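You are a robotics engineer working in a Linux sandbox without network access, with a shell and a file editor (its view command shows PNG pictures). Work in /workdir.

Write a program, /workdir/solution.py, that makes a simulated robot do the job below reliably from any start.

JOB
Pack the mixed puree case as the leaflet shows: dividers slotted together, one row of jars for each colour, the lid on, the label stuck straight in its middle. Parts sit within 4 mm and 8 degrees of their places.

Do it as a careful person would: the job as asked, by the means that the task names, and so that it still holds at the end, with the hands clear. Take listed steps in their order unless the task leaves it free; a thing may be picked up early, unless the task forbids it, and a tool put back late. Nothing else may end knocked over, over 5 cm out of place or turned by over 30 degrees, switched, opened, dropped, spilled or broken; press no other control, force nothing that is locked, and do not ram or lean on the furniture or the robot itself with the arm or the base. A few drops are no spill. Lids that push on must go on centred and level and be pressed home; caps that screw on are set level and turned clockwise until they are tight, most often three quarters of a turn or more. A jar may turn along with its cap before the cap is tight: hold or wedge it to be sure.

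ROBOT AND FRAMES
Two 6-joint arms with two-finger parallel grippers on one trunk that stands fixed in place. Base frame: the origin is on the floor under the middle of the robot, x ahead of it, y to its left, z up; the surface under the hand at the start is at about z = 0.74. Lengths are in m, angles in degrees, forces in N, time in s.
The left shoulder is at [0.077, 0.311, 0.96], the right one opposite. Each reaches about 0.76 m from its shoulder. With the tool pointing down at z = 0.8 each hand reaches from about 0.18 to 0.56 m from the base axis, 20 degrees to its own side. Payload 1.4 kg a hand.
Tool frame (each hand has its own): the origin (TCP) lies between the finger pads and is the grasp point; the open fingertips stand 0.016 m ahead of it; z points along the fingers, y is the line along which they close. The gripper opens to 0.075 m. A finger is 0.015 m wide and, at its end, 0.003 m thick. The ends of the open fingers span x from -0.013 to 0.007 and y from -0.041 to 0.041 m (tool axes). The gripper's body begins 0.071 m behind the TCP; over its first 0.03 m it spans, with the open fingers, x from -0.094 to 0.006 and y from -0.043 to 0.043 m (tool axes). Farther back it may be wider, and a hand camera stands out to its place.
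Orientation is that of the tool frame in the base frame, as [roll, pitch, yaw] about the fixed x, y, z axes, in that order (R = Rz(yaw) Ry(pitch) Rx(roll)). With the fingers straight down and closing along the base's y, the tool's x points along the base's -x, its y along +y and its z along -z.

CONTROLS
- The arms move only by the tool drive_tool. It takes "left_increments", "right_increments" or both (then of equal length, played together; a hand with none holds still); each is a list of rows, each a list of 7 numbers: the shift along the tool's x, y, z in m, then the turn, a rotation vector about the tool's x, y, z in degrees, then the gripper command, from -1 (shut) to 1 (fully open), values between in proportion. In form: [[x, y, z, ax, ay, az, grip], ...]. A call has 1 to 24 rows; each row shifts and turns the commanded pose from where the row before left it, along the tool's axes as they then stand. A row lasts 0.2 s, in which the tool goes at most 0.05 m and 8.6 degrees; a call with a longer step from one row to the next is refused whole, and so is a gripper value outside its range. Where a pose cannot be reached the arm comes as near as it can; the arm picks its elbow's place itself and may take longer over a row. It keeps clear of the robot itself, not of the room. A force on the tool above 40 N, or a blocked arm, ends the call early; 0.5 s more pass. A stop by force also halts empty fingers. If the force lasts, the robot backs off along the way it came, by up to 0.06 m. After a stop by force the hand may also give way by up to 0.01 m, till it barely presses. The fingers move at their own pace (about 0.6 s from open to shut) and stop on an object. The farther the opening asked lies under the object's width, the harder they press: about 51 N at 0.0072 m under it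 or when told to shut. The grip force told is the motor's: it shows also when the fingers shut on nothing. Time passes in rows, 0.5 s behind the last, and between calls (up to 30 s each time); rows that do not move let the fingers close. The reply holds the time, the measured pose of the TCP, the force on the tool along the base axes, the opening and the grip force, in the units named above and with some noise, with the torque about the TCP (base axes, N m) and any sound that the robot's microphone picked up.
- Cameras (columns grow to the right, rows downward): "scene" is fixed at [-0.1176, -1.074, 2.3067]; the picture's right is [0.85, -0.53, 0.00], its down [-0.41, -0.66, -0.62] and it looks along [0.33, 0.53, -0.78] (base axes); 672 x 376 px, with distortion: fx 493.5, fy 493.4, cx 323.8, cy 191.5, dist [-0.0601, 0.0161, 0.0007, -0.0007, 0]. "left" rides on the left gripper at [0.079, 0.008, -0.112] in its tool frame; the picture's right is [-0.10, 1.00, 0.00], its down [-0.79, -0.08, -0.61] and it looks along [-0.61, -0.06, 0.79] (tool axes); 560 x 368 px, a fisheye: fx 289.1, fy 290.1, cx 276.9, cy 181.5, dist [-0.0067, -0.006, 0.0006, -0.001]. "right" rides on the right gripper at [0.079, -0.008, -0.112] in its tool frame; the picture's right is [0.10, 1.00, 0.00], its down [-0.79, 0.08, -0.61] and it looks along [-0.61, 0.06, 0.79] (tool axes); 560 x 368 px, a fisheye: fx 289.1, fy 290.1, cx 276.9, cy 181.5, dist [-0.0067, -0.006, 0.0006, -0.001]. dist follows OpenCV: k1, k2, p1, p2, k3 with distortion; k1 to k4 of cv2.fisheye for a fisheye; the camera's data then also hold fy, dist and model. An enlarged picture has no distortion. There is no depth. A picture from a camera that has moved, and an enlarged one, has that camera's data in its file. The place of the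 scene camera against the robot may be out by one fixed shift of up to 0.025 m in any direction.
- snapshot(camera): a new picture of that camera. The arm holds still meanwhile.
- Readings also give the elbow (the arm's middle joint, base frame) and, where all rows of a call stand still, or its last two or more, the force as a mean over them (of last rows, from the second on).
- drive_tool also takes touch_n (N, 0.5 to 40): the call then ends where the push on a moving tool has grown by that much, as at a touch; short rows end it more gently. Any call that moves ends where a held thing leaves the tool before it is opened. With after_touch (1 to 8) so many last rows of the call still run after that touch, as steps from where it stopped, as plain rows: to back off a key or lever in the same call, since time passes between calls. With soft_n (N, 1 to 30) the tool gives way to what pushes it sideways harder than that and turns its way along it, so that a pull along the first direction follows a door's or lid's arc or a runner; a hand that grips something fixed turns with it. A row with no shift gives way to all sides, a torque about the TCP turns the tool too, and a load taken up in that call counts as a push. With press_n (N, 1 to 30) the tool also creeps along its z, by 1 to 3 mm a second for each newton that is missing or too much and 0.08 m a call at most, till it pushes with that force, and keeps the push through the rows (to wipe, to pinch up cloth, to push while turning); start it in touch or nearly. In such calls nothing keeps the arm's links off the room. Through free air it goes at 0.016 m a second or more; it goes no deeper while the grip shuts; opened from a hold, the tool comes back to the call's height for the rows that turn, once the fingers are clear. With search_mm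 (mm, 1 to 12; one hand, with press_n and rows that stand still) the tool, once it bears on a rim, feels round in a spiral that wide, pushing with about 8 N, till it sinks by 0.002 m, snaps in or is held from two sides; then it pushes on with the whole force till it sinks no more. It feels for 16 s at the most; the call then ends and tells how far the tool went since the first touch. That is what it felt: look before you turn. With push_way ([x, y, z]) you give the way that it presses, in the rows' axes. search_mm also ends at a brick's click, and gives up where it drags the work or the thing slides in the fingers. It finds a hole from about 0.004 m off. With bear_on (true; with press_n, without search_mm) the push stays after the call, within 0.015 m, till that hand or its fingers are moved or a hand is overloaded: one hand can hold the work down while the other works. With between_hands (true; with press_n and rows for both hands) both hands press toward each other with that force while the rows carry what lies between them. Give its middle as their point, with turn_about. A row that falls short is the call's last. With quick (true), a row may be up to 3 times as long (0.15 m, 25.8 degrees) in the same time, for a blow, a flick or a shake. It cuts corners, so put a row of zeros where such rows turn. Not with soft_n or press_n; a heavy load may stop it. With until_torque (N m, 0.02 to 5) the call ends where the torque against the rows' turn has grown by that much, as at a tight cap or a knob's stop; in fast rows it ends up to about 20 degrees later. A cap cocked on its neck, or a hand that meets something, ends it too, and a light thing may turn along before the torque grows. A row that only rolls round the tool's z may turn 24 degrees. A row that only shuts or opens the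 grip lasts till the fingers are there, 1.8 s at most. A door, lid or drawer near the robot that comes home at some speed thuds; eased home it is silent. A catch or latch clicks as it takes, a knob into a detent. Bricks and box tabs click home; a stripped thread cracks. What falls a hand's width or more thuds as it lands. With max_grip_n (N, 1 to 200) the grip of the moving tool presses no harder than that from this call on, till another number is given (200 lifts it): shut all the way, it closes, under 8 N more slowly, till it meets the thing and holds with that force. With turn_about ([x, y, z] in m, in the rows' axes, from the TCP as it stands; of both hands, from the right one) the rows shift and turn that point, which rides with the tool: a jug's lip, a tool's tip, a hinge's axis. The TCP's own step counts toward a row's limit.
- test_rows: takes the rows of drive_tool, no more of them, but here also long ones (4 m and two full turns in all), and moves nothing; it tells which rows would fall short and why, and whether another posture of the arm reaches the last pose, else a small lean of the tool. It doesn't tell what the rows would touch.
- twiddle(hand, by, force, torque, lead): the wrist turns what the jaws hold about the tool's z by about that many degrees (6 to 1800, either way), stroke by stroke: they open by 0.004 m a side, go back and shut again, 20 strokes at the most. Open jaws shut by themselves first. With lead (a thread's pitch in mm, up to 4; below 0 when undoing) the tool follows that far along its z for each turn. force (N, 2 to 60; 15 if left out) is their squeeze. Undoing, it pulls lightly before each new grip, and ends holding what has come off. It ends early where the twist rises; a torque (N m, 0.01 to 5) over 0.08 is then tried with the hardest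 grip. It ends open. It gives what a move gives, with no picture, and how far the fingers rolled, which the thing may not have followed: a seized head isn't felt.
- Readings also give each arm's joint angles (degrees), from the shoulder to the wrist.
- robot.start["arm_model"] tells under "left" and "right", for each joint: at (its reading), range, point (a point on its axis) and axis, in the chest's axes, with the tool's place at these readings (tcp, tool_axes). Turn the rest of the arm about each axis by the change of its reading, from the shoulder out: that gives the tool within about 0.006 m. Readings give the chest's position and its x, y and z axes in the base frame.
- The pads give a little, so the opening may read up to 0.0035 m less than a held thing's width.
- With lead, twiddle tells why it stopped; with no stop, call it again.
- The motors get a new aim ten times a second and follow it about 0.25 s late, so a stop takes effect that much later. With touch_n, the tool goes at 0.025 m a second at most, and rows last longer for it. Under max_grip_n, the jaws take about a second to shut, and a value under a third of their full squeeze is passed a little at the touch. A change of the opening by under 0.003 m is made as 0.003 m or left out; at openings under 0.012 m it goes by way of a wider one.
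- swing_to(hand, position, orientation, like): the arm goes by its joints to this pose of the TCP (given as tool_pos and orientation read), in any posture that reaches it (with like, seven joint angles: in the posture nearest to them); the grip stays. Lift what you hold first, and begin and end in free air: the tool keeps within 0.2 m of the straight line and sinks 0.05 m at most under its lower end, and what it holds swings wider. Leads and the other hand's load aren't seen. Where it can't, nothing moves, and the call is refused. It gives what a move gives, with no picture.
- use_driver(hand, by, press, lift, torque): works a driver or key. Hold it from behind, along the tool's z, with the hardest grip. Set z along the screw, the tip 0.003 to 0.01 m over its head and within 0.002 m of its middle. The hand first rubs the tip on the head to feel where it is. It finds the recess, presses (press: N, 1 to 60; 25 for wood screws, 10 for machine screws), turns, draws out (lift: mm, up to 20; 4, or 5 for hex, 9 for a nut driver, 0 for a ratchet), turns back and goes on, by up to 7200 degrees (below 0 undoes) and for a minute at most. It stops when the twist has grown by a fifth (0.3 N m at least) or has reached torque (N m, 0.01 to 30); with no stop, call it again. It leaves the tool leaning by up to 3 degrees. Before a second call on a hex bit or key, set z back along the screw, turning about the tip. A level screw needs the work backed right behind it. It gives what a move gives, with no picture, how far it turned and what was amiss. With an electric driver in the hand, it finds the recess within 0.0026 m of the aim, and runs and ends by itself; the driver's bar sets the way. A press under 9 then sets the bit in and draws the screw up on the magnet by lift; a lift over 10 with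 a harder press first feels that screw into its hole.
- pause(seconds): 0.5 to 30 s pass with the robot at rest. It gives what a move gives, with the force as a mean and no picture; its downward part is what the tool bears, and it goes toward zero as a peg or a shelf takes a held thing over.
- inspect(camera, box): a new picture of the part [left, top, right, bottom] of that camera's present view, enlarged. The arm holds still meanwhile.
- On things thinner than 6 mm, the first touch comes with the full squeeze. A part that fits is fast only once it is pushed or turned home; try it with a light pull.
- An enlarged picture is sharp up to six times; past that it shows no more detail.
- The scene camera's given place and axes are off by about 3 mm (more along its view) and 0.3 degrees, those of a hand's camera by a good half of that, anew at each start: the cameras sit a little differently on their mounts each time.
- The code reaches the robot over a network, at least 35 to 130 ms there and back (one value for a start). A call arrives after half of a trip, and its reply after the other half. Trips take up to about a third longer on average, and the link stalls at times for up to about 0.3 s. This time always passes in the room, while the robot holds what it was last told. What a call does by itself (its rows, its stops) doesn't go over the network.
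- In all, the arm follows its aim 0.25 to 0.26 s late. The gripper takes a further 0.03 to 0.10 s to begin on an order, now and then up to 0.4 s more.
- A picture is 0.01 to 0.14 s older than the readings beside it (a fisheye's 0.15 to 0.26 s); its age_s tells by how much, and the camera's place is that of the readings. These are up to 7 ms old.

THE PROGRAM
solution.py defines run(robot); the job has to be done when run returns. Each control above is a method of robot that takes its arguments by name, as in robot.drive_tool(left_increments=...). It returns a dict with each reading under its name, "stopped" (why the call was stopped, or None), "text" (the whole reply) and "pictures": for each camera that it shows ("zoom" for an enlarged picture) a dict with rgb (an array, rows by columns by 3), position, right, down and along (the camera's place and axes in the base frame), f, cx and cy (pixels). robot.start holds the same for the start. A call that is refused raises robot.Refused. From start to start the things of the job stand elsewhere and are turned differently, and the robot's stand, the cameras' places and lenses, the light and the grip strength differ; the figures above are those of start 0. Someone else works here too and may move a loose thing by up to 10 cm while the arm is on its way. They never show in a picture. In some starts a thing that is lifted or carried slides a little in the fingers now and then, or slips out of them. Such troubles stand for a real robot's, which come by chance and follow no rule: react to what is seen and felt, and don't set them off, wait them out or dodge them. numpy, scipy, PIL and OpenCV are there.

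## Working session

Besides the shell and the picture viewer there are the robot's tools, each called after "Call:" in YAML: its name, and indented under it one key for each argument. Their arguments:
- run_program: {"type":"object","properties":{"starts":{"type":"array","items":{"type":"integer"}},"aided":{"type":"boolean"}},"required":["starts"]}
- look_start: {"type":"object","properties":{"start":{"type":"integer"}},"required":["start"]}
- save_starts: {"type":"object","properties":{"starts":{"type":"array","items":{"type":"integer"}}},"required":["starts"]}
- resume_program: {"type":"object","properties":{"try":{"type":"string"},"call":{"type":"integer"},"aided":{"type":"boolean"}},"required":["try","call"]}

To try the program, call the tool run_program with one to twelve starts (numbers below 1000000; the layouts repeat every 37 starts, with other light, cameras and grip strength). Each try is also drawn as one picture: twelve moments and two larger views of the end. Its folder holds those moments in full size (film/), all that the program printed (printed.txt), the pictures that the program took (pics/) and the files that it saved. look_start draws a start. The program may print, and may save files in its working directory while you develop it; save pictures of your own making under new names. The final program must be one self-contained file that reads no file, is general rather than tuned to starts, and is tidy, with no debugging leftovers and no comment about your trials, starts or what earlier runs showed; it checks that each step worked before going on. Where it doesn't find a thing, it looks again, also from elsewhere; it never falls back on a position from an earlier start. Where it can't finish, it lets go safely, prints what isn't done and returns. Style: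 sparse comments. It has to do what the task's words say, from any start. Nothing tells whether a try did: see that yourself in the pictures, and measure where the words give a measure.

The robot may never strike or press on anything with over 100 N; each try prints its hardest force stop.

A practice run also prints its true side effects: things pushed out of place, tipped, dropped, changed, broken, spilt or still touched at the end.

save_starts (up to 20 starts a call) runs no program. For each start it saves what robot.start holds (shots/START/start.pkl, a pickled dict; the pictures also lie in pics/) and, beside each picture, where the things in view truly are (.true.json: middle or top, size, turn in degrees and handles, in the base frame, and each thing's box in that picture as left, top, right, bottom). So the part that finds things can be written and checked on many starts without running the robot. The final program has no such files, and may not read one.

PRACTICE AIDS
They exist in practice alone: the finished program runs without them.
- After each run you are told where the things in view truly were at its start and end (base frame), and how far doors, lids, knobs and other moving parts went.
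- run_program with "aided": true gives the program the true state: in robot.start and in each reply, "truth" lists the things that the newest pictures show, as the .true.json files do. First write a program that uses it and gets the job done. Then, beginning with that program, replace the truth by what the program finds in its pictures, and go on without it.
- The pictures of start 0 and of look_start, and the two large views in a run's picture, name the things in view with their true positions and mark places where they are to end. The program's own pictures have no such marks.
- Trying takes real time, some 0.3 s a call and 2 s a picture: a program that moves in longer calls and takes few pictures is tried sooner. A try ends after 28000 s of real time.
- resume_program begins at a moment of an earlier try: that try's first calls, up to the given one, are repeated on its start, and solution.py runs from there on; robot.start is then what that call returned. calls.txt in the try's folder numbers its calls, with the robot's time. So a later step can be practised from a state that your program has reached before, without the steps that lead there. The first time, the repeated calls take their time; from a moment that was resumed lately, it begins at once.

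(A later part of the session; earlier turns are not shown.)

```bash
cd /workdir; cat src/bench.py src/room.py
```

```text
D = np.radians
TIP, TOE = pose([-.001, 0, .016]), pose([.006, 0, .016])
HALF_TURN = pose(R=rz(np.pi))
ROUGH = np.diag([.007, .007, .01, .04, .04, .05]) ** 2
WIDE = [(.28, .45, 1., 8, 8), (.44, .32, .99, 5, 10), (.28, .14, 1., -12, 8)]
MORE = [(.42, .46, .98, -45, 15), (.42, .12, .98, 35, 15), (.54, .3, .98, -15, 22), (.36, .3, 1., 50, 12), (.36, .3, 1., -50, 12)]


def yaw_of(T):
    return np.arctan2(T[1, 0], T[0, 0])


def radial(hand, P):
    return np.arctan2(P[1] - .3 * SIDE[hand], P[0] - .06)


def raised(T, by):
    return shifted(T, [0, 0, by])


def joint_path(hand, stops):
    path = []
    for p, q in zip(stops, stops[1:]):
        far = np.linalg.norm(fk(hand, q)[:3, 3] - fk(hand, p)[:3, 3])
        n = int(max(abs(q - p).max() / .09, far / .03)) + 2
        s = np.arange(1, n + 1) / n
        path += [p + (q - p) * k for k in .5 * s + .5 * s * s * (3 - 2 * s)]


class Bench:
    """Knows where things are, and moves the arms among them."""

    def __init__(self, robot):
        self.robot = robot
        self.arms = {hand: Arm(robot, hand) for hand in SIDE}
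        self.left, self.right = self.arms['left'], self.arms['right']
        self.left.partner, self.right.partner = self.right, self.left
        self.cal = Calibration(self.arms)
        self.strips = [Strip(i) for i in range(5)]
        self.case, self.rack, self.lid, self.label = Case(), Rack(self.strips), Lid(), Label()
        self.jars, self.standing, self.packed, self.margin = [], [], {}, .06
        self.lid_on = self.closed = self.laid = self.stuck = False

    def where(self, thing):
        if thing in self.packed:
            return self.where(self.case) @ self.packed[thing]
        if thing in self.rack.strips:
            return self.where(self.rack) @ thing.in_rack
        return self.cal.place(thing.name)

    def stand(self, thing, T, spread=.008):
        self.cal.put(thing.name, pose([*T[:2, 3], thing.z], T[:3, :3]), spread, height=thing.lift)
        if thing not in self.standing:
            self.standing.append(thing)

    def room(self, arm, skip=(), alone=False):
        things = self.standing + list(self.packed) + (self.rack.strips if self.rack in self.standing else [])
        things = [(t, self.where(t)) for t in things if t not in skip]
        blocks = [(T, s) for t, T in things if not isinstance(t, Jar) for s in t.solids]
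        if 'label' in self.cal.slots:
            blocks.append((self.cal.place('label'), DISPENSER))
        blocks.append((pose(), block(-.3, .09, -.2, .2, 0, 1.6)))
        other = arm.partner
        balls = [] if alone else np.r_[self.balls(other, other.link())[::4], arm_balls(other.hand, other.link())]
        return Room(blocks, [T[:3, 3] for t, T in things if isinstance(t, Jar)], balls)

    def balls(self, arm, q):
        own = hand_balls(arm.hand, round(arm.opening * 1000))
        if arm.held:
            own = np.r_[own, carry(arm.in_hand, outline_balls(arm.held.solids))]
        return np.r_[carry(true_tool(arm.hand, q, arm.err), own), arm_balls(arm.hand, q)]

    def gap(self, arm, room, q):
        balls = self.balls(arm, q)
        return min(room.gap(balls), body_gap(arm.hand, balls[:-8]))

    def leeway(self, arm, room, T, opening):
        balls = carry(T, hand_balls(arm.hand, round(opening * 1000)))
        return min(room.gap(balls), body_gap(arm.hand, balls) - .005)

    def fits(self, arm, room, T, opening, margin):
        return self.leeway(arm, room, T, opening) > margin

    def allows(self, arm, room, T, opening, margin):
        return self.reaches(arm, T) and self.fits(arm, room, T, opening, margin) and room.gap(arm_balls(arm.hand, arm.solve(T)[0])) > 0

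    def reaches(self, arm, T, rise=0.):
        return ik(arm.hand, T)[1] > -.5 and all(arm.solve(raised(T, z))[1] > self.margin for z in {0., rise})

    def take(self, arm, thing):
        T = inv(arm.tool()) @ self.where(thing)
        if isinstance(thing, Jar):
            T[1, 3] -= apply(T, [0, 0, .062])[1]
        arm.held, arm.in_hand, arm.first = thing, T, (self.picture(arm), T)

    def measure_held(self, shot):
        arm = shot.arm
        T = arm.held.held(arm.first[0], shot, arm.first[1])
        if T is not None:
            arm.in_hand = T
        return T is not None

    def line_up(self, arm):
        """Measure the held thing and the case in one picture; else the other hand looks for the case."""
        shot, other = self.picture(arm), arm.partner
        self.measure_held(shot)
        spread = self.cal.P.copy()
        self.cal.loosen('case')
        if not self.check(shot, self.case, .5):
            self.cal.P = spread
            seen = self.check(self.look(other, self.where(self.case)[:3, 3] + [0, 0, .06], .3, 0, 40), self.case, .45)
            self.park(other)
            if not seen:
                raise Trouble('the case is not where it was')

    def feel_down(self, arm, goal, start, end, point, offsets, step=.003):
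        """Lower goal(height, offset); where it catches, try the other offsets. Gives the one that went in."""
        for offset in offsets:
            arm.line(goal(start, offset), .004)
            now = arm.sink(lambda height: goal(height, offset), start, end, point, step)
            if now < end + .003:
                return offset
            LOG('note', 'caught', arm.held.name, now, offset)
            start = now + .005
            arm.line(goal(start, offset), .003)
        raise Trouble(f'the {arm.held.name} is caught on its way')

    def let_go(self, arm, opening):
        arm.held = None
        arm.fingers(opening, rows=3)

    def press(self, points, depth, drag=(0, 0, 0)):
        """Press on some points with the shut fingers of a hand that reaches them all."""
        for arm, tilt in sorted(product((self.right, self.left), (16, 24, 32, 40, 48, 56)), key=lambda way: way[1]):
            R = aim(radial(arm.hand, np.mean(points, 0)), D(tilt))
            poses = [pose(P, R) @ inv(TOE) for P in points]
            if all(self.reaches(arm, raised(T, -depth), depth + .04) for T in poses):
                break
        else:
            raise Trouble('no hand reaches the place to press on')
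        self.park(arm.partner)
        arm.fingers(0, 20)
        self.travel(arm, raised(poses[0], .03))
        for T in poses:
            arm.line(raised(T, .008), .008)
            arm.through([raised(T, -depth), shifted(raised(T, -depth), drag)], .003, 3)
            LOG('press', arm.miss(T, TOE[:3, 3])[0] * 1e3)
            arm.line(raised(arm.tool(), .01), .004)
        arm.line(raised(arm.tool(), .03), .008)
        arm.fingers(.075)

    def travel(self, arm, T):
        """Go to a pose by the joints, round whatever is in the way."""
        if not arm.synced:
            arm.sync()
        (b, space), a, A = arm.solve(T), arm.link(), arm.tool()
        if space < -.05:
            raise Trouble('a pose is out of reach')
        room = self.room(arm)
        need = min(.02, self.gap(arm, room, a) - .002, self.gap(arm, room, b) - .002)
        yaw = (a[0] + b[0]) / 2
        hub = pose([.06 + .34 * np.cos(yaw), .3 * SIDE[arm.hand] + .34 * np.sin(yaw), .98], aim(yaw, .4))
        straight = [pose(A[:3, 3] + s * (T - A)[:3, 3], between(A, T, s)[:3, :3]) for s in np.arange(1, 7) / 7]

        def routes():
            for rise, middle in product((0, .04, .08, .12), ([], [hub], straight)):
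                vias = [raised(P, rise) for P in [A][:rise > 0] + middle + [T][:rise > 0]]
                yield joint_path(arm.hand, [a] + [q for q, space in map(arm.solve, vias) if space > 0] + [b])
            rng = np.random.default_rng(0)
            for _ in range(150):
                bow = np.sin(np.linspace(0, np.pi, len(best) + 1))[1:, None] ** rng.uniform(.6, 1.5) * rng.normal(0, .12, 6)
                yield np.clip(best + bow, np.minimum(LO + .05, best), np.maximum(np.minimum(HI - .05, FOLDED), best))
        best, widest = None, -1
        for path in routes():
            gap = min(self.gap(arm, room, q) for q in path)
            if gap > widest:
                best, widest = path, gap
            if widest >= need:
                break
        if widest < min(need, .004) - .002:
            raise Trouble('there is no free way for the arm')
        arm.follow(best, still=2)

    def post(self, arm, x, y, z, heading, tilt):
        side = SIDE[arm.hand]
        return pose([x, y * side, z], aim(D(heading) * side, D(tilt)))

    def park(self, arm):
        T = self.post(arm, *WIDE[0])
        if np.linalg.norm(arm.tool()[:3, 3] - T[:3, 3]) > .03:
            self.travel(arm, T)

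    def withdraw(self, arm):
        """Lift a hand straight up until it is clear of everything."""
        for _ in range(6):
            T = raised(arm.tool(), .025)
            if self.gap(arm, self.room(arm, alone=True), arm.link()) > .02 or not self.reaches(arm, T):
                return
            arm.line(T, .008)

    def picture(self, arm):
        return Shot(self.robot.snapshot(camera=arm.hand)['pictures'][arm.hand], arm)

    def viewpoint(self, arm, P, dist, turn, lean):
        """A free pose that shows a point from about that distance, side and slant."""
        room = self.room(arm)
        options = sorted((abs(dl) / 20 + abs(dt) / 40 + abs(dd) / .06, dl, dt, dd) for dl in range(-25, 45, 5)
                         for dt in range(-90, 91, 15) for dd in (0, -.04, .04, .08, .14, .2))
        for _, dl, dt, dd in options:
            h, l = radial(arm.hand, P) + D(turn + dt), D(lean + dl)
            R = aim(h, l - D(22))
            eye = P - (dist + dd) * np.array([np.sin(l) * np.cos(h), np.sin(l) * np.sin(h), -np.cos(l)])
            T = pose(eye - R @ arm.mount[:3, 3], R)
            if min(T[2, 3], eye[2] - .01) > .855 and self.reaches(arm, T) and self.gap(arm, room, arm.solve(T)[0]) > .025:
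                return T
        raise Trouble('there is nowhere to look from')

    def look(self, arm, P, dist=.24, turn=0, lean=30):
        self.travel(arm, self.viewpoint(arm, np.asarray(P), dist, turn, lean))
        return self.picture(arm)

    def check(self, shot, thing, share=.6):
        """Whether the picture shows a standing thing where it should be; refines all that is known."""
        T, cov = self.cal.expect(shot, thing.name)
        fit = fit_thing(shot, thing, T, 2 * cov)
        ok = bool(fit) and fit['share'] > share and fit['odd'] < 5
        LOG('check', shot.hand, thing.name, fit)
        if ok:
            self.cal.learn(shot, thing.name, fit)
        return ok

    def spot(self, thing, shots, box=(.1, .95, -.8, .7)):
        """Find a thing anew in some pictures."""
        found = [(v, T, shot) for shot in shots for v, T in search(shot, thing.level, thing.pattern, box, D(thing.yaws))]
        for value, T, shot in sorted(found, key=lambda f: -f[0])[:4]:
            T = pose([*T[:2, 3], thing.z], T[:3, :3])
            if thing is self.case and thing in self.standing and T[:3, 0] @ self.where(thing)[:3, 0] < 0:
                T = T @ HALF_TURN
            fit = fit_thing(shot, thing, inv(shot.camera()) @ T, ROUGH) if value > thing.likely else None
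            LOG('spot', shot.hand, thing.name, fit, value, T)
            if fit and fit['share'] > thing.share:
                self.stand(thing, T, .03)
                if np.linalg.norm(fit['T'][:3, 3]) < thing.near:
                    self.cal.learn(shot, thing.name, fit)
                return True
        return False

    def seek(self, arm, thing, shots=(), **options):
        """Find a thing in the given pictures, else from other places."""
        if self.spot(thing, shots, **options):
            return
        for view in WIDE + MORE:
            self.travel(arm, self.post(arm, *view))
            if self.spot(thing, [self.picture(arm)], **options):
                return
        raise Trouble(f'the {thing.name} is not to be seen')

    def confirm(self, arm, thing, shot):
        if not self.check(shot, thing):
            self.cal.loosen(thing.name, .007, .05)
            if not self.check(shot, thing, thing.share):
                self.seek(arm, thing, [shot])

    def tour(self, arm, views):
        shots = []
        for view in views:
            self.travel(arm, self.post(arm, *view))
            shots.append(self.picture(arm))
        return shots

    def circle(self, arm, thing, views):
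        shots = []
        for turn, lean, dist in views:
            shots.append(self.look(arm, [*self.where(thing)[:2, 3], thing.level], dist, turn, lean))
            self.confirm(arm, thing, shots[-1])
        return shots

    def count_jars(self, shots):
        """List the jars that stand on the table."""
        self.standing = [t for t in self.standing if not isinstance(t, Jar)]
        for colour in Jar.HUES:
            free = [jar for jar in self.jars if jar.colour == colour and jar not in self.packed]
            for value, p, _ in find_jars(shots, colour, 10):
                covered = any((abs(apply(inv(self.where(t)), [*p, 0])[:2]) < [.125, .095]).all()
                              for t in (self.lid, self.case) if t in self.standing)
                if free and value > .55 and not covered:
                    self.stand(free[0], pose([*p, TABLE]))
                    near = sorted(shots, key=lambda s: np.linalg.norm(s.camera()[:2, 3] - p))
                    if sum(self.check(shot, free[0], .62) for shot in near) > (value < .75):
                        free.pop(0)
                    else:
                        self.standing.remove(free[0])
        return all(jar in self.standing or jar in self.packed for jar in self.jars)

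    def survey(self):
        left, right = self.left, self.right
        self.jars = [Jar(colour, i) for colour in Jar.HUES for i in range(4)]
        seen_left = self.tour(left, WIDE[::-1])
        wide = self.tour(right, WIDE)
        left.mount, right.mount = true_mount(seen_left), true_mount(wide)
        self.seek(right, self.case, wide)
        close = self.circle(right, self.case, [(0, 28, .26), (55, 28, .24), (-50, 28, .24), (0, 48, .22), (15, 20, .19)])
        for shot in wide:
            self.check(shot, self.case)
        self.seek(right, self.rack, wide)
        close += self.circle(right, self.rack, [(0, 30, .22)])
        self.seek(right, self.lid, wide + close[-1:])
        self.park(right)
        seen_left += self.circle(left, self.case, [(0, 45, .28), (-40, 45, .28), (35, 35, .26)])
        for shot in seen_left[:3]:
            self.check(shot, self.case)
        seen_left += self.tour(left, MORE[:2])
        self.seek(left, self.label, seen_left)
        seen_left += self.circle(left, self.label, [(0, 35, .18)])
        shots = wide + close + seen_left
        if not self.count_jars(shots):
            shots += self.tour(left, MORE[2:])
            self.count_jars(shots)
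        C = self.where(self.case)
        self.far_side = np.sign(C[0, 1] + .3 * C[1, 1])
        self.ground = np.array([self.where(t)[:2, 3] for t in self.standing])


@lru_cache(None)
def hand_balls(hand, millimetres):
    """Spheres (x, y, z, radius) that cover the hand at an opening, in the tool's frame."""
    levels, backs, thicks = np.array(FINGER[::-1]).T
    balls = []
    for z in (.016, .012, .007, .002, -.003, -.009, -.016, -.024, -.033, -.043, -.053, -.063):
        back, thick = np.interp(z, levels, backs), np.interp(z, levels, thicks)
        for s in np.linspace(0, 1, 3 + int(-back / .012)):
            balls += [[.006 + s * (back - .006), side * (millimetres / 2000 + y), z, 0]
                      for side in (1, -1) for y in (0, thick * (1 - .4 * s))]
    balls += [[x, y, z, .008] for x in np.linspace(-.086, -.002, 7) for y in np.linspace(-.038, .038, 7) for z in (-.077, -.095)]
    balls += [[x, .008 * SIDE[hand], z, r] for x, z, r in ((.079, -.112, .02), (.088, -.124, .022), (.06, -.13, .018),
                                                          (.04, -.135, .018), (.02, -.135, .018))]
    return np.array(balls + [[-.044, 0, -.125, .04], [-.044, 0, -.166, .04]])


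def outline_balls(solids):
    """Points on the edges of some blocks."""
    points = []
    for centre, half in solids:
        for axis in range(3):
            line = np.linspace(-1, 1, int(half[axis] / .006) + 2)
            points += [centre + half * np.roll([s, u, v], axis) for s in line for u in (1, -1) for v in (1, -1)]
    return np.c_[points, np.zeros(len(points))]


def carry(T, balls):
    return np.c_[apply(T, balls[:, :3]), balls[:, 3]]


def arm_balls(hand, q):
    origins = chain(hand, q)[0]
    points = [a + s * (b - a) for a, b, n in ((origins[2], origins[3], 6), (origins[3], origins[4], 2))
              for s in np.linspace(0, 1, n)]
    return np.c_[points, np.full(len(points), .042)]


def body_gap(hand, balls):
    """How far a hand keeps from its own shoulder and from the robot's post."""
    x, y, _, r = balls.T
    shoulder = np.hypot(x - .06, y - .3 * SIDE[hand]) - .085
    return (np.minimum(shoulder, np.hypot(x, np.maximum(abs(y) - .06, 0)) - .135) - r).min()


class Room:
    """What stands around a hand: blocks, jars and the other arm."""

    def __init__(self, blocks, jars, balls):
        self.turns = np.array([T[:3, :3] for T, _ in blocks])
        self.centres = np.array([apply(T, solid[0]) for T, solid in blocks])
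        self.halves = np.array([solid[1] for _, solid in blocks])
        self.jars, self.balls = np.reshape(jars, (-1, 3)), balls

    def gap(self, balls, floor=TABLE):
        P, r = balls[:, :3], balls[:, 3]
        gaps = [(P[:, 2] - r).min() - floor]
        d = abs((P - self.centres[:, None]) @ self.turns) - self.halves[:, None]
        gaps.append((np.linalg.norm(np.maximum(d, 0), axis=2) + np.minimum(d.max(2), 0) - r).min())
        low = P[:, 2] - r < .87
        if len(self.jars) and low.any():
            d = P[low] - self.jars[:, None]
            for radius, height in ((.0255, .052), (.022, .068)):
                out, up = np.hypot(d[..., 0], d[..., 1]) - radius, d[..., 2] - height
                gaps.append((np.hypot(np.maximum(out, 0), np.maximum(up, 0)) + np.minimum(np.maximum(out, up), 0) - r[low]).min())
        if len(self.balls):
            gaps.append((cdist(P[::3], self.balls[:, :3]) - r[::3, None] - self.balls[:, 3]).min() - .025)
        return min(gaps)
```

```bash
cd /workdir; cat src/shift.py src/label.py
```

```text
def wall_grips():
    """The hand's poses on the top of the case's walls."""
    c = Case
    places = [(x, (c.B + c.OUTER[1]) / 2, 0) for x in (0, -c.PITCH, c.PITCH, -.09, .09)]
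    places += [((c.A + c.OUTER[0]) / 2, y, np.pi / 2) for y in (0, -c.PITCH / 2, c.PITCH / 2, -.06, .06)]
    for (x, y, heading), F, back, tilt in product(places, (pose(), HALF_TURN), (0, np.pi), D([16, 5, 28, 40])):
        yield F @ pose([x, y, c.H - .013], aim(heading + back, tilt)) @ inv(TIP)


class Shifting(Labelling):
    """Slides the case a little where the hands can't do all the work at its place."""

    def imagine(self, case):
        """A copy of what is known, with the case at another pose."""
        trial = copy(self)
        trial.cal, trial.standing, trial.packed = copy(self.cal), list(self.standing), dict(self.packed)
        trial.cal.x, trial.cal.P = self.cal.x.copy(), self.cal.P.copy()
        trial.cal.put('case', case)
        return trial

    def without_jars(self, case):
        trial = self.imagine(case)
        trial.standing = [thing for thing in self.standing if not isinstance(thing, Jar)]
        return trial

    def workable(self, case, lid_holds, margin):
        """Whether all that is left to do can be done with the case at that pose."""
        trial, arm = self.without_jars(case), self.right
        trial.margin = margin
        for strip in self.strips:
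            if strip not in trial.packed:
                if not (trial.strip_seats(strip, inv(arm.in_hand)) if arm.held is strip else trial.plan_strip(strip)):
                    return False
                trial.packed[strip] = self.seat(strip)
        if not (any(trial.lid_puts(arm.in_hand)) if arm.held is self.lid else any(trial.lid_plans(lid_holds))):
            return False
        for colour in Jar.HUES:
            jars = [jar for jar in self.jars if jar.colour == colour and jar not in self.packed]
            trial.packed.update(zip(jars, self.open_cells(colour)))
            for jar in jars:
                cell = trial.packed.pop(jar)
                if not any(trial.puts(cell)):
                    return False
                trial.packed[jar] = cell
        return any(trial.label_plans(raised(case, Case.H + Lid.WALL)))

    def in_the_way(self, case):
        """The things that the case would meet on its way to a pose."""
        balls = np.concatenate([carry(between(self.where(self.case), case, s), outline_balls(Case.solids)) for s in (.25, .5, .75, 1)])
        met = []
        for thing in self.standing:
            T = self.where(thing)
            if isinstance(thing, Jar):
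                if np.hypot(*(balls[:, :2] - T[:2, 3]).T).min() < .04:
                    met.append(thing)
            elif thing is not self.case:
                if (abs(apply(inv(T), balls[:, :3])[:, :2]) < thing.GROUND).all(1).any():
                    met.append(thing)
        return met

    def plan_shift(self, lid_holds):
        """The nearest pose of the case that suits, the jars in its way, and a hand's grip to slide it by."""
        C, load = self.where(self.case), sum(thing.weight for thing in self.packed)
        turns = range(-24, 25, 8) if load < .4 else [0]
        steps = np.array([0, .015, .03, .044, .06, .08, .1, .125, .15, .18])
        moves = [(np.hypot(dx, dy) / .04 + 1.5 * (np.hypot(dx, dy) > .045) + abs(turn) / 25, dx, dy, turn) for turn in turns
                 for dx in np.r_[steps, -steps[1:]] for dy in (0, .03, -.03, .06, -.06, .1, -.1)]
        best = 99, None
        for cost, dx, dy, turn in sorted(moves)[1:]:
            if cost > best[0]:
                break
            T = pose(C[:3, 3] + [dx, dy, 0], rz(D(turn)) @ C[:3, :3])
            met = self.in_the_way(T)
            cost += len(met)
            if cost < best[0] and all(isinstance(thing, Jar) for thing in met) and self.workable(T, lid_holds, .1):
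                if self.imagine(C).plan_slide(T, met):
                    best = cost, T
        return best[1]

    def plan_slide(self, case, gone=()):
        """A free hand and its grip on a wall for sliding the case to a pose."""
        C, load, plans = self.where(self.case), sum(thing.weight for thing in self.packed), []
        way = (inv(C) @ case)[:3, 3]
        for arm in self.arms.values():
            rooms = [trial.room(arm, gone, True) for trial in (self, self.imagine(case))]
            for G in wall_grips() if not arm.held else ():
                if all(self.reaches(arm, T @ G, .04) and self.fits(arm, room, T @ G, .02, .001) for T, room in zip((C, case), rooms)):
                    lever = abs(np.cross(way, G[:3, 3])[2]) / (np.linalg.norm(way) + .001)
                    plans.append(((.3 + load) * lever / .03 + .2 / min(arm.solve(T @ G)[1] for T in (C, case)), arm, G))
        return min(plans, key=lambda plan: plan[0])[1:] if plans else None

    def clear_jar(self, jar, case):
        """Stand a jar where the case won't meet it."""
        picks, later = self.picks(jar), self.imagine(case).free_spots(jar)
        spots = [P for P in self.free_spots(jar) if any((P == Q).all() for Q in later)]
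        for P in sorted(spots, key=lambda P: np.linalg.norm(P - self.where(jar)[:3, 3])):
            there = self.picks(jar, P)
            ways = [(picks[key][0] + there[key][0], key) for key in picks if key in there and not key[0].held]
            if ways:
                arm, tilt = key = min(ways, key=lambda way: way[0])[1]
                LOG('clear', jar.name, P * 1e3)
                self.lift_jar(arm, jar, picks[key][1], tilt)
                return self.stand_jar(arm, jar, P, there[key][1])
        raise Trouble(f'there is nowhere to put the {jar.name}')

    def slide_case(self, case):
        plan = self.plan_slide(case)
        if plan is None:
            raise Trouble('there is no way to slide the case')
        arm, G = plan
        self.park(arm.partner)
        self.cal.loosen('case')
        self.circle(arm, self.case, [(0, 33, .24)])
        C = self.where(self.case)
        LOG('note', 'slide', arm.hand, C, case, G)
        arm.fingers(.02)
        self.travel(arm, raised(C @ G, .04))
        if not self.check(self.picture(arm), self.case, .35):
            raise Trouble('the case is not where it was')
        C = self.where(self.case)
        arm.line(C @ G, .006)
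        arm.settle(C @ G, .0015)
        try:
            if not .001 < arm.fingers(0, 40, 4) < .012:
                raise Trouble('the fingers missed the wall of the case')
            arm.line(case @ G, .004)
            LOG('slid', arm.opening, arm.miss(case @ G)[0] * 1e3)
            arm.line(shifted(case @ G, np.clip(arm.miss(case @ G)[0], -.015, .015) * [1, 1, 0]), .003)
            LOG('slid', arm.miss(case @ G)[0] * 1e3)
        finally:
            arm.relax()
            arm.fingers(.02, rows=3)
            self.stand(self.case, arm.tool() @ inv(G))
        arm.line(raised(arm.tool(), .05), .008)
        arm.fingers(.075)
        self.circle(arm, self.case, [(0, 33, .26), (25, 28, .22)])
        self.park(arm)

    def arrange(self):
        """See to it that the case stands where the hands can finish it."""
        holds = list(self.without_jars(pose()).lid_holds()) if self.lid in self.standing else []
        for _ in range(4):
            if self.workable(self.where(self.case), holds, .07):
                return
            case = self.plan_shift(holds)
            if case is None:
                return
            for jar in self.in_the_way(case):
                self.clear_jar(jar, case)
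            self.slide_case(case)


LABEL_JAWS, FLAP = .024, -.0127
ON_FINGER = np.diag([.003, .003, .002, .1, .1, .1]) ** 2


def on_label(side, turn, roll, dip=0., twist=0.):
    """The hand's pose on a near corner of the label; the twist starts the peel."""
    return pose([side * .028, -.025, 0], ry(-side * twist) @ rx(-dip) @ pinch(np.pi / 2 + turn, 0, roll)) @ inv(TIP)


def hinged(y, angle, height=0.):
    """Raises the label's near side about the line across it at y."""
    return pose([0, y, height], rx(-angle)) @ pose([0, -y, 0])


class Labelling(Closing):
    """Peels the label off by a corner and rolls it onto the lid."""

    def label_path(self, place, grip):
        """The hand's poses: high over the lid, far edge down, half laid, laid up to the flap, drawn away."""
        poses = [place @ hinged(y, D(angle), height) @ grip
                 for y, angle, height in ((Label.B, 22, .03), (Label.B, 22, 0), (-FLAP, 25, 0), (FLAP, 30, .0015))]
        return poses + [backed(poses[-1], .03, .008)]

    def label_plans(self, top):
        """The ways to bring the label to a lid that lies at top: cost, pinch and turn on the lid."""
        arm, W = self.left, self.where(self.label)
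        room = self.room(arm, [self.label], True)
        for side, turn, roll, F in product((-1, 1), D(range(-8, 41, 8)), D([90, -90]), (pose(), HALF_TURN)):
            grip = side, side * turn, roll
            T = W @ on_label(*grip, D(25), D(9))
            poses = [backed(T, .035), T, raised(T, .05), W @ on_label(*grip, D(25), D(18))]
            space = min(arm.solve(P)[1] for P in poses + self.label_path(top @ F, on_label(*grip)))
            if space > self.margin and all(self.allows(arm, room, P, LABEL_JAWS, .002) for P in poses[:3]):
                yield .1 / space + abs(turn - D(8)), grip, F

    def peel(self, W, grip):
        """Lift the pinched corner in small steps; whether the label came along."""
        arm = self.left
        for twist in D([9, 18]):
            for height in (.006, .012, .018, .025, .032, .04):
                T = raised(W @ on_label(*grip, D(25), twist), height)
                arm.line(T, .003)
                LOG('peel', height, arm.miss(T, TIP[:3, 3])[0] * 1e3)
                if arm.miss(T, TIP[:3, 3])[0][2] > .008:
                    break
            else:
                return True
        return False

    def fetch_label(self):
        arm = self.left
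        arm.fingers(.075)
        self.cal.loosen('label', .004, .03)
        self.circle(arm, self.label, [(-25, 35, .18), (20, 42, .18)])
        plan = min(self.label_plans(self.where(self.lid)), key=lambda plan: plan[0], default=None)
        if plan is None:
            raise Trouble('there is no way to take the label to the lid')
        _, grip, self.label_turn = plan
        LOG('note', 'label plan', self.where(self.label), grip[0], np.degrees(grip[1:]))
        G = raised(on_label(*grip, D(25), D(9)), -.002)
        arm.fingers(LABEL_JAWS)
        self.travel(arm, backed(self.where(self.label) @ G, .045, .03))
        if not self.check(self.picture(arm), self.label, .5):
            raise Trouble('the label is not where it was')
        W = self.where(self.label)
        arm.line(backed(W @ G, .03), .008)
        arm.settle(backed(W @ G, .03), .002)
        arm.line(W @ G, .004)
        arm.settle(W @ G, .0015, TIP[:3, 3])
        self.picture(arm)
        arm.fingers(0, 50, 4)
        if not self.peel(W, grip):
            arm.line(W @ G, .004)
            arm.fingers(LABEL_JAWS, rows=3)
            arm.line(backed(W @ G, .035), .006)
            raise Trouble('the label does not come off its feeder')
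        arm.held, arm.in_hand = self.label, inv(on_label(*grip))
        self.standing.remove(self.label)
        arm.line(raised(W @ G, .06), .006)
        self.picture(arm)

    def flat_grip(self, in_hand):
        """The hand's pose on the held label if that didn't droop."""
        up = np.array([0, np.sign(in_hand[1, 2]), 0])
        along = in_hand[:3, 0] * [1, 0, 1] / np.hypot(in_hand[0, 0], in_hand[2, 0])
        return inv(pose(in_hand[:3, 3] * [1, 0, 1], np.c_[along, np.cross(up, along), up]))

    def sight_lid(self, eye):
        shot = self.picture(eye)
        self.cal.loosen('lid')
        if not self.check(shot, self.lid, .5):
            raise Trouble('the lid is not where it was')
        return shot, self.where(self.lid) @ self.label_turn

    def label_error(self, shot, place):
        """The pose of the label on the lid against its place; None if it isn't seen there."""
        fit = fit_thing(shot, self.label, inv(shot.camera()) @ place, np.diag([.004, .004, .002, .03, .03, .06]) ** 2)
        LOG('laid', fit)
        return pose([*fit['shift'][:2], 0], rz(fit['shift'][5])) if fit and fit['share'] > .55 else None

    def lay_label(self):
        arm, eye = self.left, self.right
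        eye.fingers(.075)
        self.cal.loosen('lid')
        self.circle(eye, self.lid, [(0, 12, .24)])
        self.travel(arm, self.label_path(self.where(self.lid) @ self.label_turn, inv(arm.in_hand))[0])
        for height, spread in ((.014, ON_FINGER), (.005, ON_FINGER / 9)):
            shot, place = self.sight_lid(eye)
            self.watch(arm, shot, spread)
            T = place @ hinged(Label.B, D(24), height) @ inv(arm.in_hand)
            arm.line(T, .004)
            arm.settle(T, .001, apply(arm.in_hand, [0, Label.B, 0]))
        grip = self.flat_grip(arm.in_hand)
        path = self.label_path(place, grip)
        arm.through([raised(T, -.005), *path[2:4]], .002)
        for _ in range(3):
            shot, place = self.sight_lid(eye)
            error = self.label_error(shot, place)
            if error is None or np.linalg.norm(error[:3, 3]) < .0012:
                break
            arm.settle(place @ inv(place @ error) @ arm.tool(), .0008, TIP[:3, 3], 3)
        self.let_go(arm, .012)
        self.laid = True
        arm.line(backed(arm.tool(), .03, .008), .003)
        self.withdraw(arm)

    def inspect_label(self):
        """How far the label lies from its place, in metres and in radians."""
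        eye = self.right
        eye.fingers(.075)
        self.park(self.left)
        for turn in (0, 35, -35):
            self.circle(eye, self.lid, [(turn, 15, .24)])
            error = self.label_error(*self.sight_lid(eye))
            if error is not None:
                return np.linalg.norm(error[:3, 3]), abs(yaw_of(error))
        raise Trouble('the label is not seen in the middle of the lid')

    def stick_label(self):
        if not self.laid:
            if not self.left.held:
                self.fetch_label()
            self.lay_label()
        self.inspect_label()
        spots = sorted(product(np.linspace(-.03, .03, 4), repeat=2), key=lambda p: np.hypot(*p))
        self.press(apply(self.where(self.lid), [[x, y, 0] for x, y in spots]), .008)
        shift, turn = self.inspect_label()
        self.stuck = True
        if shift > .004 or turn > D(8):
            print(f'Not done: the label is stuck {shift * 1000:.0f} mm and {np.degrees(turn):.0f} degrees from its place.')
```

```bash
cd /workdir; cat src/strips.py src/jars.py
```

```text
SIDEWAYS = (0, .0025, -.0025, .005, -.005)


class Dividers(Bench):
    """Takes the strips from their rack and slots them into the case."""

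    def seat(self, strip):
        c = self.case
        if strip.long:
            return pose([0, (strip.index - .5) * c.PITCH, c.FLOOR + strip.h])
        return pose([(strip.index - 3) * c.PITCH, 0, c.FLOOR + strip.h], rz(np.pi / 2))

    def strip_seats(self, strip, G):
        """The strip's poses in the case that a hand at G on it can reach, the best first."""
        arm, C = self.right, self.where(self.case)
        seats = [T for T in (self.seat(strip), self.seat(strip) @ HALF_TURN) if self.reaches(arm, C @ T @ G, .09)
                 and self.fits(arm, self.room(arm, [strip], True), C @ T @ G, .012, .003)]
        return sorted(seats, key=lambda T: -arm.solve(raised(C @ T @ G, .05))[1])

    def plan_strip(self, strip):
        """The hand's poses on a strip that also reach its place, the best first."""
        arm, start = self.right, self.where(strip)
        room = self.room(arm, [strip], alone=True)
        options = [(abs(tilt - 13) / 15 + back / .04, tilt, back) for tilt in range(0, 51, 5)
                   for back in ((.016, .0285, .04, .075) if strip.long else (.005, .057))]
        for _, tilt, back in sorted(options):
            G = pose([-back, 0, -.017], aim(0, D(tilt))) @ inv(TIP)
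            if not self.strip_seats(strip, G):
                continue
            grips = [F @ G for F in (pose(), HALF_TURN) if self.reaches(arm, start @ F @ G, .085) and self.fits(arm, room, start @ F @ G, .02, .003)]
            if grips:
                return sorted(grips, key=lambda G: -arm.solve(start @ G)[1])
        return []

    def fetch_strip(self, strip):
        arm = self.right
        arm.fingers(.075)
        self.confirm(arm, self.rack, self.look(arm, self.where(strip)[:3, 3], .2, 0, 28))
        grips = self.plan_strip(strip)
        if not grips:
            raise Trouble(f'the place of the {strip.name} is out of reach')
        G = grips[0]
        arm.fingers(.02)
        self.travel(arm, raised(self.where(strip) @ G, .04))
        if not self.check(self.picture(arm), self.rack, .35):
            raise Trouble('the rack is not where it was')
        T = self.where(strip) @ G
        arm.line(T, .008)
        arm.settle(T, .0012)
        if not .001 < arm.fingers(0, 50, 4) < .005:
            arm.fingers(.02)
            raise Trouble(f'the fingers missed the {strip.name}')
        self.take(arm, strip)
        self.rack.strips.remove(strip)
        arm.line(raised(arm.tool(), .075), .012)

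    def slot_strip(self, strip):
        """Dip the near end in, move it to its wall, then level the strip and lower it."""
        arm, rim = self.right, self.case.H - self.case.FLOOR
        seat = max((self.seat(strip) @ F for F in (pose(), HALF_TURN)),
                   key=lambda T: arm.solve(raised(self.where(self.case) @ T @ inv(arm.in_hand), .05))[1])
        near = np.sign(arm.in_hand[0, 0])
        corner = pose([near * strip.a, 0, -strip.h])

        def goal(height, side=0., out=.0005, lean=0.):
            T = self.where(self.case) @ seat @ corner @ pose([near * out, side, height], ry(near * lean))
            return T @ inv(corner) @ inv(arm.in_hand)

        def dipped(height, side=0., out=-.0015):
            return goal(height, side, out, .014 / (2 * strip.a))
        self.travel(arm, dipped(rim + .016))
        self.line_up(arm)
        point = apply(arm.in_hand, corner[:3, 3])
        side = self.feel_down(arm, dipped, rim + .008, rim - .005, point, SIDEWAYS)
        arm.through([dipped(rim - .007, side, .0025), goal(rim - .011, side, .002)], .003)
        LOG('entered', arm.miss(goal(rim - .011, side, .002), point)[0] * 1e3)
        self.picture(arm)
        self.feel_down(arm, goal, rim - .012, 0, arm.in_hand[:3, 3], SIDEWAYS, .004)
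        arm.fingers(.014)
        arm.held = None
        self.packed[strip] = seat
        self.cal.loosen('case')
        arm.line(raised(arm.tool(), .07), .012)

    def pack_strip(self):
        strip = next(s for s in self.strips if s not in self.packed)
        if not self.right.held:
            self.fetch_strip(strip)
        self.slot_strip(strip)
        self.right.fingers(.075)
        self.confirm(self.right, self.case, self.look(self.right, self.where(self.case)[:3, 3] + [0, 0, .06], .22, 0, 25))


PAD = pose([-.004, 0, .008])
TILTS = (8, 16, 24, 32, 40, 48, 56, 64)
WIDE_JAWS, EASED_JAWS = .064, .048
AROUND = .002 * np.array([(0, 0), (1, 1), (-1, -1), (1, -1), (-1, 1)])


def on_cap(P, heading, tilt):
    """The hand's pose on the cap of a jar that stands at P."""
    lowest = min(.008 / np.cos(D(tilt)), .01 / np.sin(D(tilt)))
    return pose(np.add(P, [0, 0, .0562 + lowest]), aim(heading, D(tilt))) @ inv(PAD)


class Jars(Dividers):
    """Carries the jars into their cells, by way of the table where no one arm can."""

    def cells(self, colour):
        c = self.case
        row = self.far_side * (1 - list(Jar.HUES).index(colour))
        return [pose([(i - 1.5) * c.PITCH, row * c.PITCH, c.FLOOR]) for i in range(4)]

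    def holds(self, arm, room, P, opening, drops=(0,), rise=.095):
        """For each tilt, the best way to hold a jar at P: its cost, heading and height."""
        for tilt in TILTS if np.hypot(P[0] - .06, P[1] - .3 * SIDE[arm.hand]) < .73 else ():
            best = 9,
            for turn in sorted(range(-90, 91, 10), key=abs):
                heading = radial(arm.hand, P) + D(turn)
                T = on_cap(P, heading, tilt)
                cost = abs(turn) / 90 + abs(tilt - 16) / 30
                if cost > best[0] or not self.reaches(arm, T, rise):
                    continue
                for drop in drops:
                    gap = self.leeway(arm, room, raised(T, drop), opening)
                    if gap > .0008:
                        best = min(best, (cost + drop / .006 + .003 / gap, heading, drop))
            if len(best) == 3:
                yield (arm, tilt), best

    def picks(self, jar, P=None):
        P = self.where(jar)[:3, 3] if P is None else P
        return dict(way for arm in self.arms.values() for way in self.holds(arm, self.room(arm, [jar], True), P, WIDE_JAWS + .004))

    def puts(self, cell):
        P = (self.where(self.case) @ cell)[:3, 3]
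        for arm in (self.right, self.left):
            yield from self.holds(arm, self.room(arm, alone=True), P, EASED_JAWS - .002, np.arange(0, .019, .003), .09)

    def free_spots(self, jar):
        """Clear places on the table, well inside the ground that the job's things stood on."""
        room = self.room(self.left, [jar], True)
        hull = ConvexHull(self.ground).equations
        spots = [np.array([x, y, TABLE]) for x in np.arange(.25, self.where(self.case)[0, 3] + .03, .025)
                 for y in np.arange(-.25, .45, .025)]
        return [P for P in spots if (hull[:, :2] @ P[:2] + hull[:, 2]).max() < 0
                and room.gap(np.array([[*P[:2], z, .0255] for z in (.75, .79)]), 0) > .035]

    def plan_detour(self, jar, picks, puts):
        """A spot where one hold can set the jar down and another can take it on."""
        def rough(P):
            return min(max(np.hypot(P[0] - .06, P[1] - .3 * SIDE[arm.hand]), .38) for arm, _ in picks) ** 2 + \
                min(max(np.hypot(P[0] - .06, P[1] - .3 * SIDE[arm.hand]), .38) for arm, _ in puts) ** 2
        plans = []
        for P in sorted(self.free_spots(jar), key=rough)[:40:2]:
            there = self.picks(jar, P)
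            first, second = [[(ways[k][0] + there[k][0], k) for k in ways if k in there] for ways in (picks, puts)]
            if first and second:
                cost, key = min(first, key=lambda way: way[0])
                plans.append((cost + min(way[0] for way in second), key, P, there[key][1]))
            if len(plans) == 4:
                break
        return min(plans, key=lambda plan: plan[0])[1:] if plans else None

    def lift_jar(self, arm, jar, heading, tilt):
        self.park(arm.partner)
        arm.fingers(WIDE_JAWS)
        P = self.where(jar)[:3, 3]
        shot = self.look(arm, P + [0, 0, .05], .19, np.degrees(heading - radial(arm.hand, P)), min(tilt + 25, 60))
        self.cal.loosen(jar.name)
        if not self.check(shot, jar, .55):
            raise Trouble(f'the {jar.name} is not where it was')
        self.travel(arm, raised(on_cap(self.where(jar)[:3, 3], heading, tilt), .035))
        arm.line(raised(on_cap(self.where(jar)[:3, 3], heading, tilt), .002), .008)
        self.cal.loosen(jar.name)
        if not self.check(self.picture(arm), jar, .4):
            raise Trouble(f'the {jar.name} is not between the fingers')
        T = on_cap(self.where(jar)[:3, 3], heading, tilt)
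        arm.settle(T, .0015)
        LOG('on cap', arm.miss(T)[0] * 1e3)
        width = arm.fingers(0, 50, 4)
        LOG('width', width)
        if not .04 < width < .047:
            arm.fingers(WIDE_JAWS, rows=3)
            raise Trouble(f'the fingers missed the cap of the {jar.name}')
        self.take(arm, jar)
        self.standing.remove(jar)
        arm.line(raised(arm.tool(), .09), .012)

    def upright(self, arm, P, heading):
        """The hand's pose that has the held jar standing at P."""
        axis = arm.in_hand[:3, 2]
        tilt = np.arctan2(-axis[0], -axis[2])
        R = aim(heading, tilt)
        return pose(P - R @ arm.in_hand[:3, 3], R)

    def cell_jar(self, arm, jar, cell, heading, drop):
        def goal(height, offset=(0, 0)):
            return self.upright(arm, apply(self.where(self.case) @ cell, [*offset, height]), heading)
        self.travel(arm, goal(.088))
        self.line_up(arm)
        inward = -np.sign(cell[:2, 3]) * (abs(cell[:2, 3]) > .05)
        self.feel_down(arm, goal, .08, .063, arm.in_hand[:3, 3], AROUND + .002 * inward, .004)
        self.feel_down(arm, goal, .06, drop, arm.in_hand[:3, 3], AROUND - .001 * inward, .004)
        self.packed[jar] = cell
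        self.let_go(arm, EASED_JAWS)
        self.cal.loosen('case')
        arm.line(raised(arm.tool(), .06), .01)
        shot = self.look(arm, self.where(jar)[:3, 3] + [0, 0, .068], .24, 0, 30)
        self.confirm(arm, self.case, shot)
        if not jar.shows_cap(shot, self.where(jar)):
            raise Trouble(f'the {jar.name} is not seen in its cell')

    def stand_jar(self, arm, jar, P, heading):
        self.travel(arm, self.upright(arm, P + [0, 0, .088], heading))
        self.measure_held(self.picture(arm))
        arm.through([self.upright(arm, P + [0, 0, z], heading) for z in (.012, -.001)], .007)
        self.let_go(arm, WIDE_JAWS)
        self.stand(jar, pose(P))
        arm.line(raised(arm.tool(), .06), .01)
        if not self.check(self.picture(arm), jar, .55):
            raise Trouble(f'the {jar.name} does not stand where it was put')

    def open_cells(self, colour):
        return [c for c in self.cells(colour) if not any(np.allclose(c, T) for T in self.packed.values())]

    def count_cells(self, shots):
        """Bring the list of packed jars in line with the caps that are seen in the cells."""
        for colour in Jar.HUES:
            jars = [jar for jar in self.jars if jar.colour == colour and jar not in (self.left.held, self.right.held)]
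            known = [self.packed.pop(jar) for jar in jars if jar in self.packed]
            jars.sort(key=lambda jar: jar in self.standing)
            for cell in self.cells(colour):
                seen = {jars[0].shows_cap(shot, self.where(self.case) @ cell) for shot in shots} if jars else {False}
                if True in seen or (False not in seen and any(np.allclose(cell, T) for T in known)):
                    self.packed[jars.pop(0)] = cell
        self.standing = [thing for thing in self.standing if thing not in self.packed]

    def unload_jar(self, arm):
        """Find a cell, else a free spot, for the jar that a hand still holds."""
        jar, axis = arm.held, arm.in_hand[:3, 2]
        key = arm, min(TILTS, key=lambda tilt: abs(D(tilt) - np.arctan2(-axis[0], -axis[2])))
        ways = [(puts[key], cell) for cell in self.open_cells(jar.colour) for puts in [dict(self.puts(cell))] if key in puts]
        if ways and self.troubles < 3:
            way, cell = min(ways, key=lambda w: w[0])
            return self.cell_jar(arm, jar, cell, *way[1:])
        for P in sorted(self.free_spots(jar), key=lambda P: np.linalg.norm(P - arm.tool()[:3, 3])):
            there = self.picks(jar, P)
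            if key in there:
                return self.stand_jar(arm, jar, P, there[key][1])
        raise Trouble(f'there is nowhere to put the {jar.name}')

    def pack_jar(self):
        """Bring the next jar into its row, or a step nearer to it."""
        for arm in self.arms.values():
            if arm.held:
                return self.unload_jar(arm)
        colour = next(jar.colour for jar in self.jars if jar not in self.packed)
        jars = [jar for jar in self.standing if isinstance(jar, Jar) and jar.colour == colour]
        if not jars:
            raise Trouble(f'a {colour} jar is not to be seen')
        cells = self.open_cells(colour)
        picks, puts = [self.picks(jar) for jar in jars], [dict(self.puts(cell)) for cell in cells]
        best = [[min(((a[k][0] + b[k][0], k) for k in a if k in b), key=lambda way: way[0], default=(15, None))
                 for b in puts] for a in picks]
        costs = np.array([[way[0] for way in row] for row in best])
        i, j = min(zip(*linear_sum_assignment(costs)), key=lambda pair: costs[pair] + 50 * (not picks[pair[0]]))
        key = best[i][j][1]
        if key:
            LOG('direct', jars[i].name, key[0].hand, key[1], picks[i][key], puts[j][key], cells[j][:2, 3] * 1e3)
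            self.lift_jar(key[0], jars[i], picks[i][key][1], key[1])
            self.cell_jar(key[0], jars[i], cells[j], *puts[j][key][1:])
            return
        plan = picks[i] and puts[j] and self.plan_detour(jars[i], picks[i], puts[j])
        if not plan:
            raise Trouble(f'there is no way to bring the {jars[i].name} to its cell')
        key, P, heading = plan
        LOG('detour', jars[i].name, key[0].hand, key[1], P * 1e3)
        self.lift_jar(key[0], jars[i], picks[i][key][1], key[1])
        self.stand_jar(key[0], jars[i], P, heading)
```

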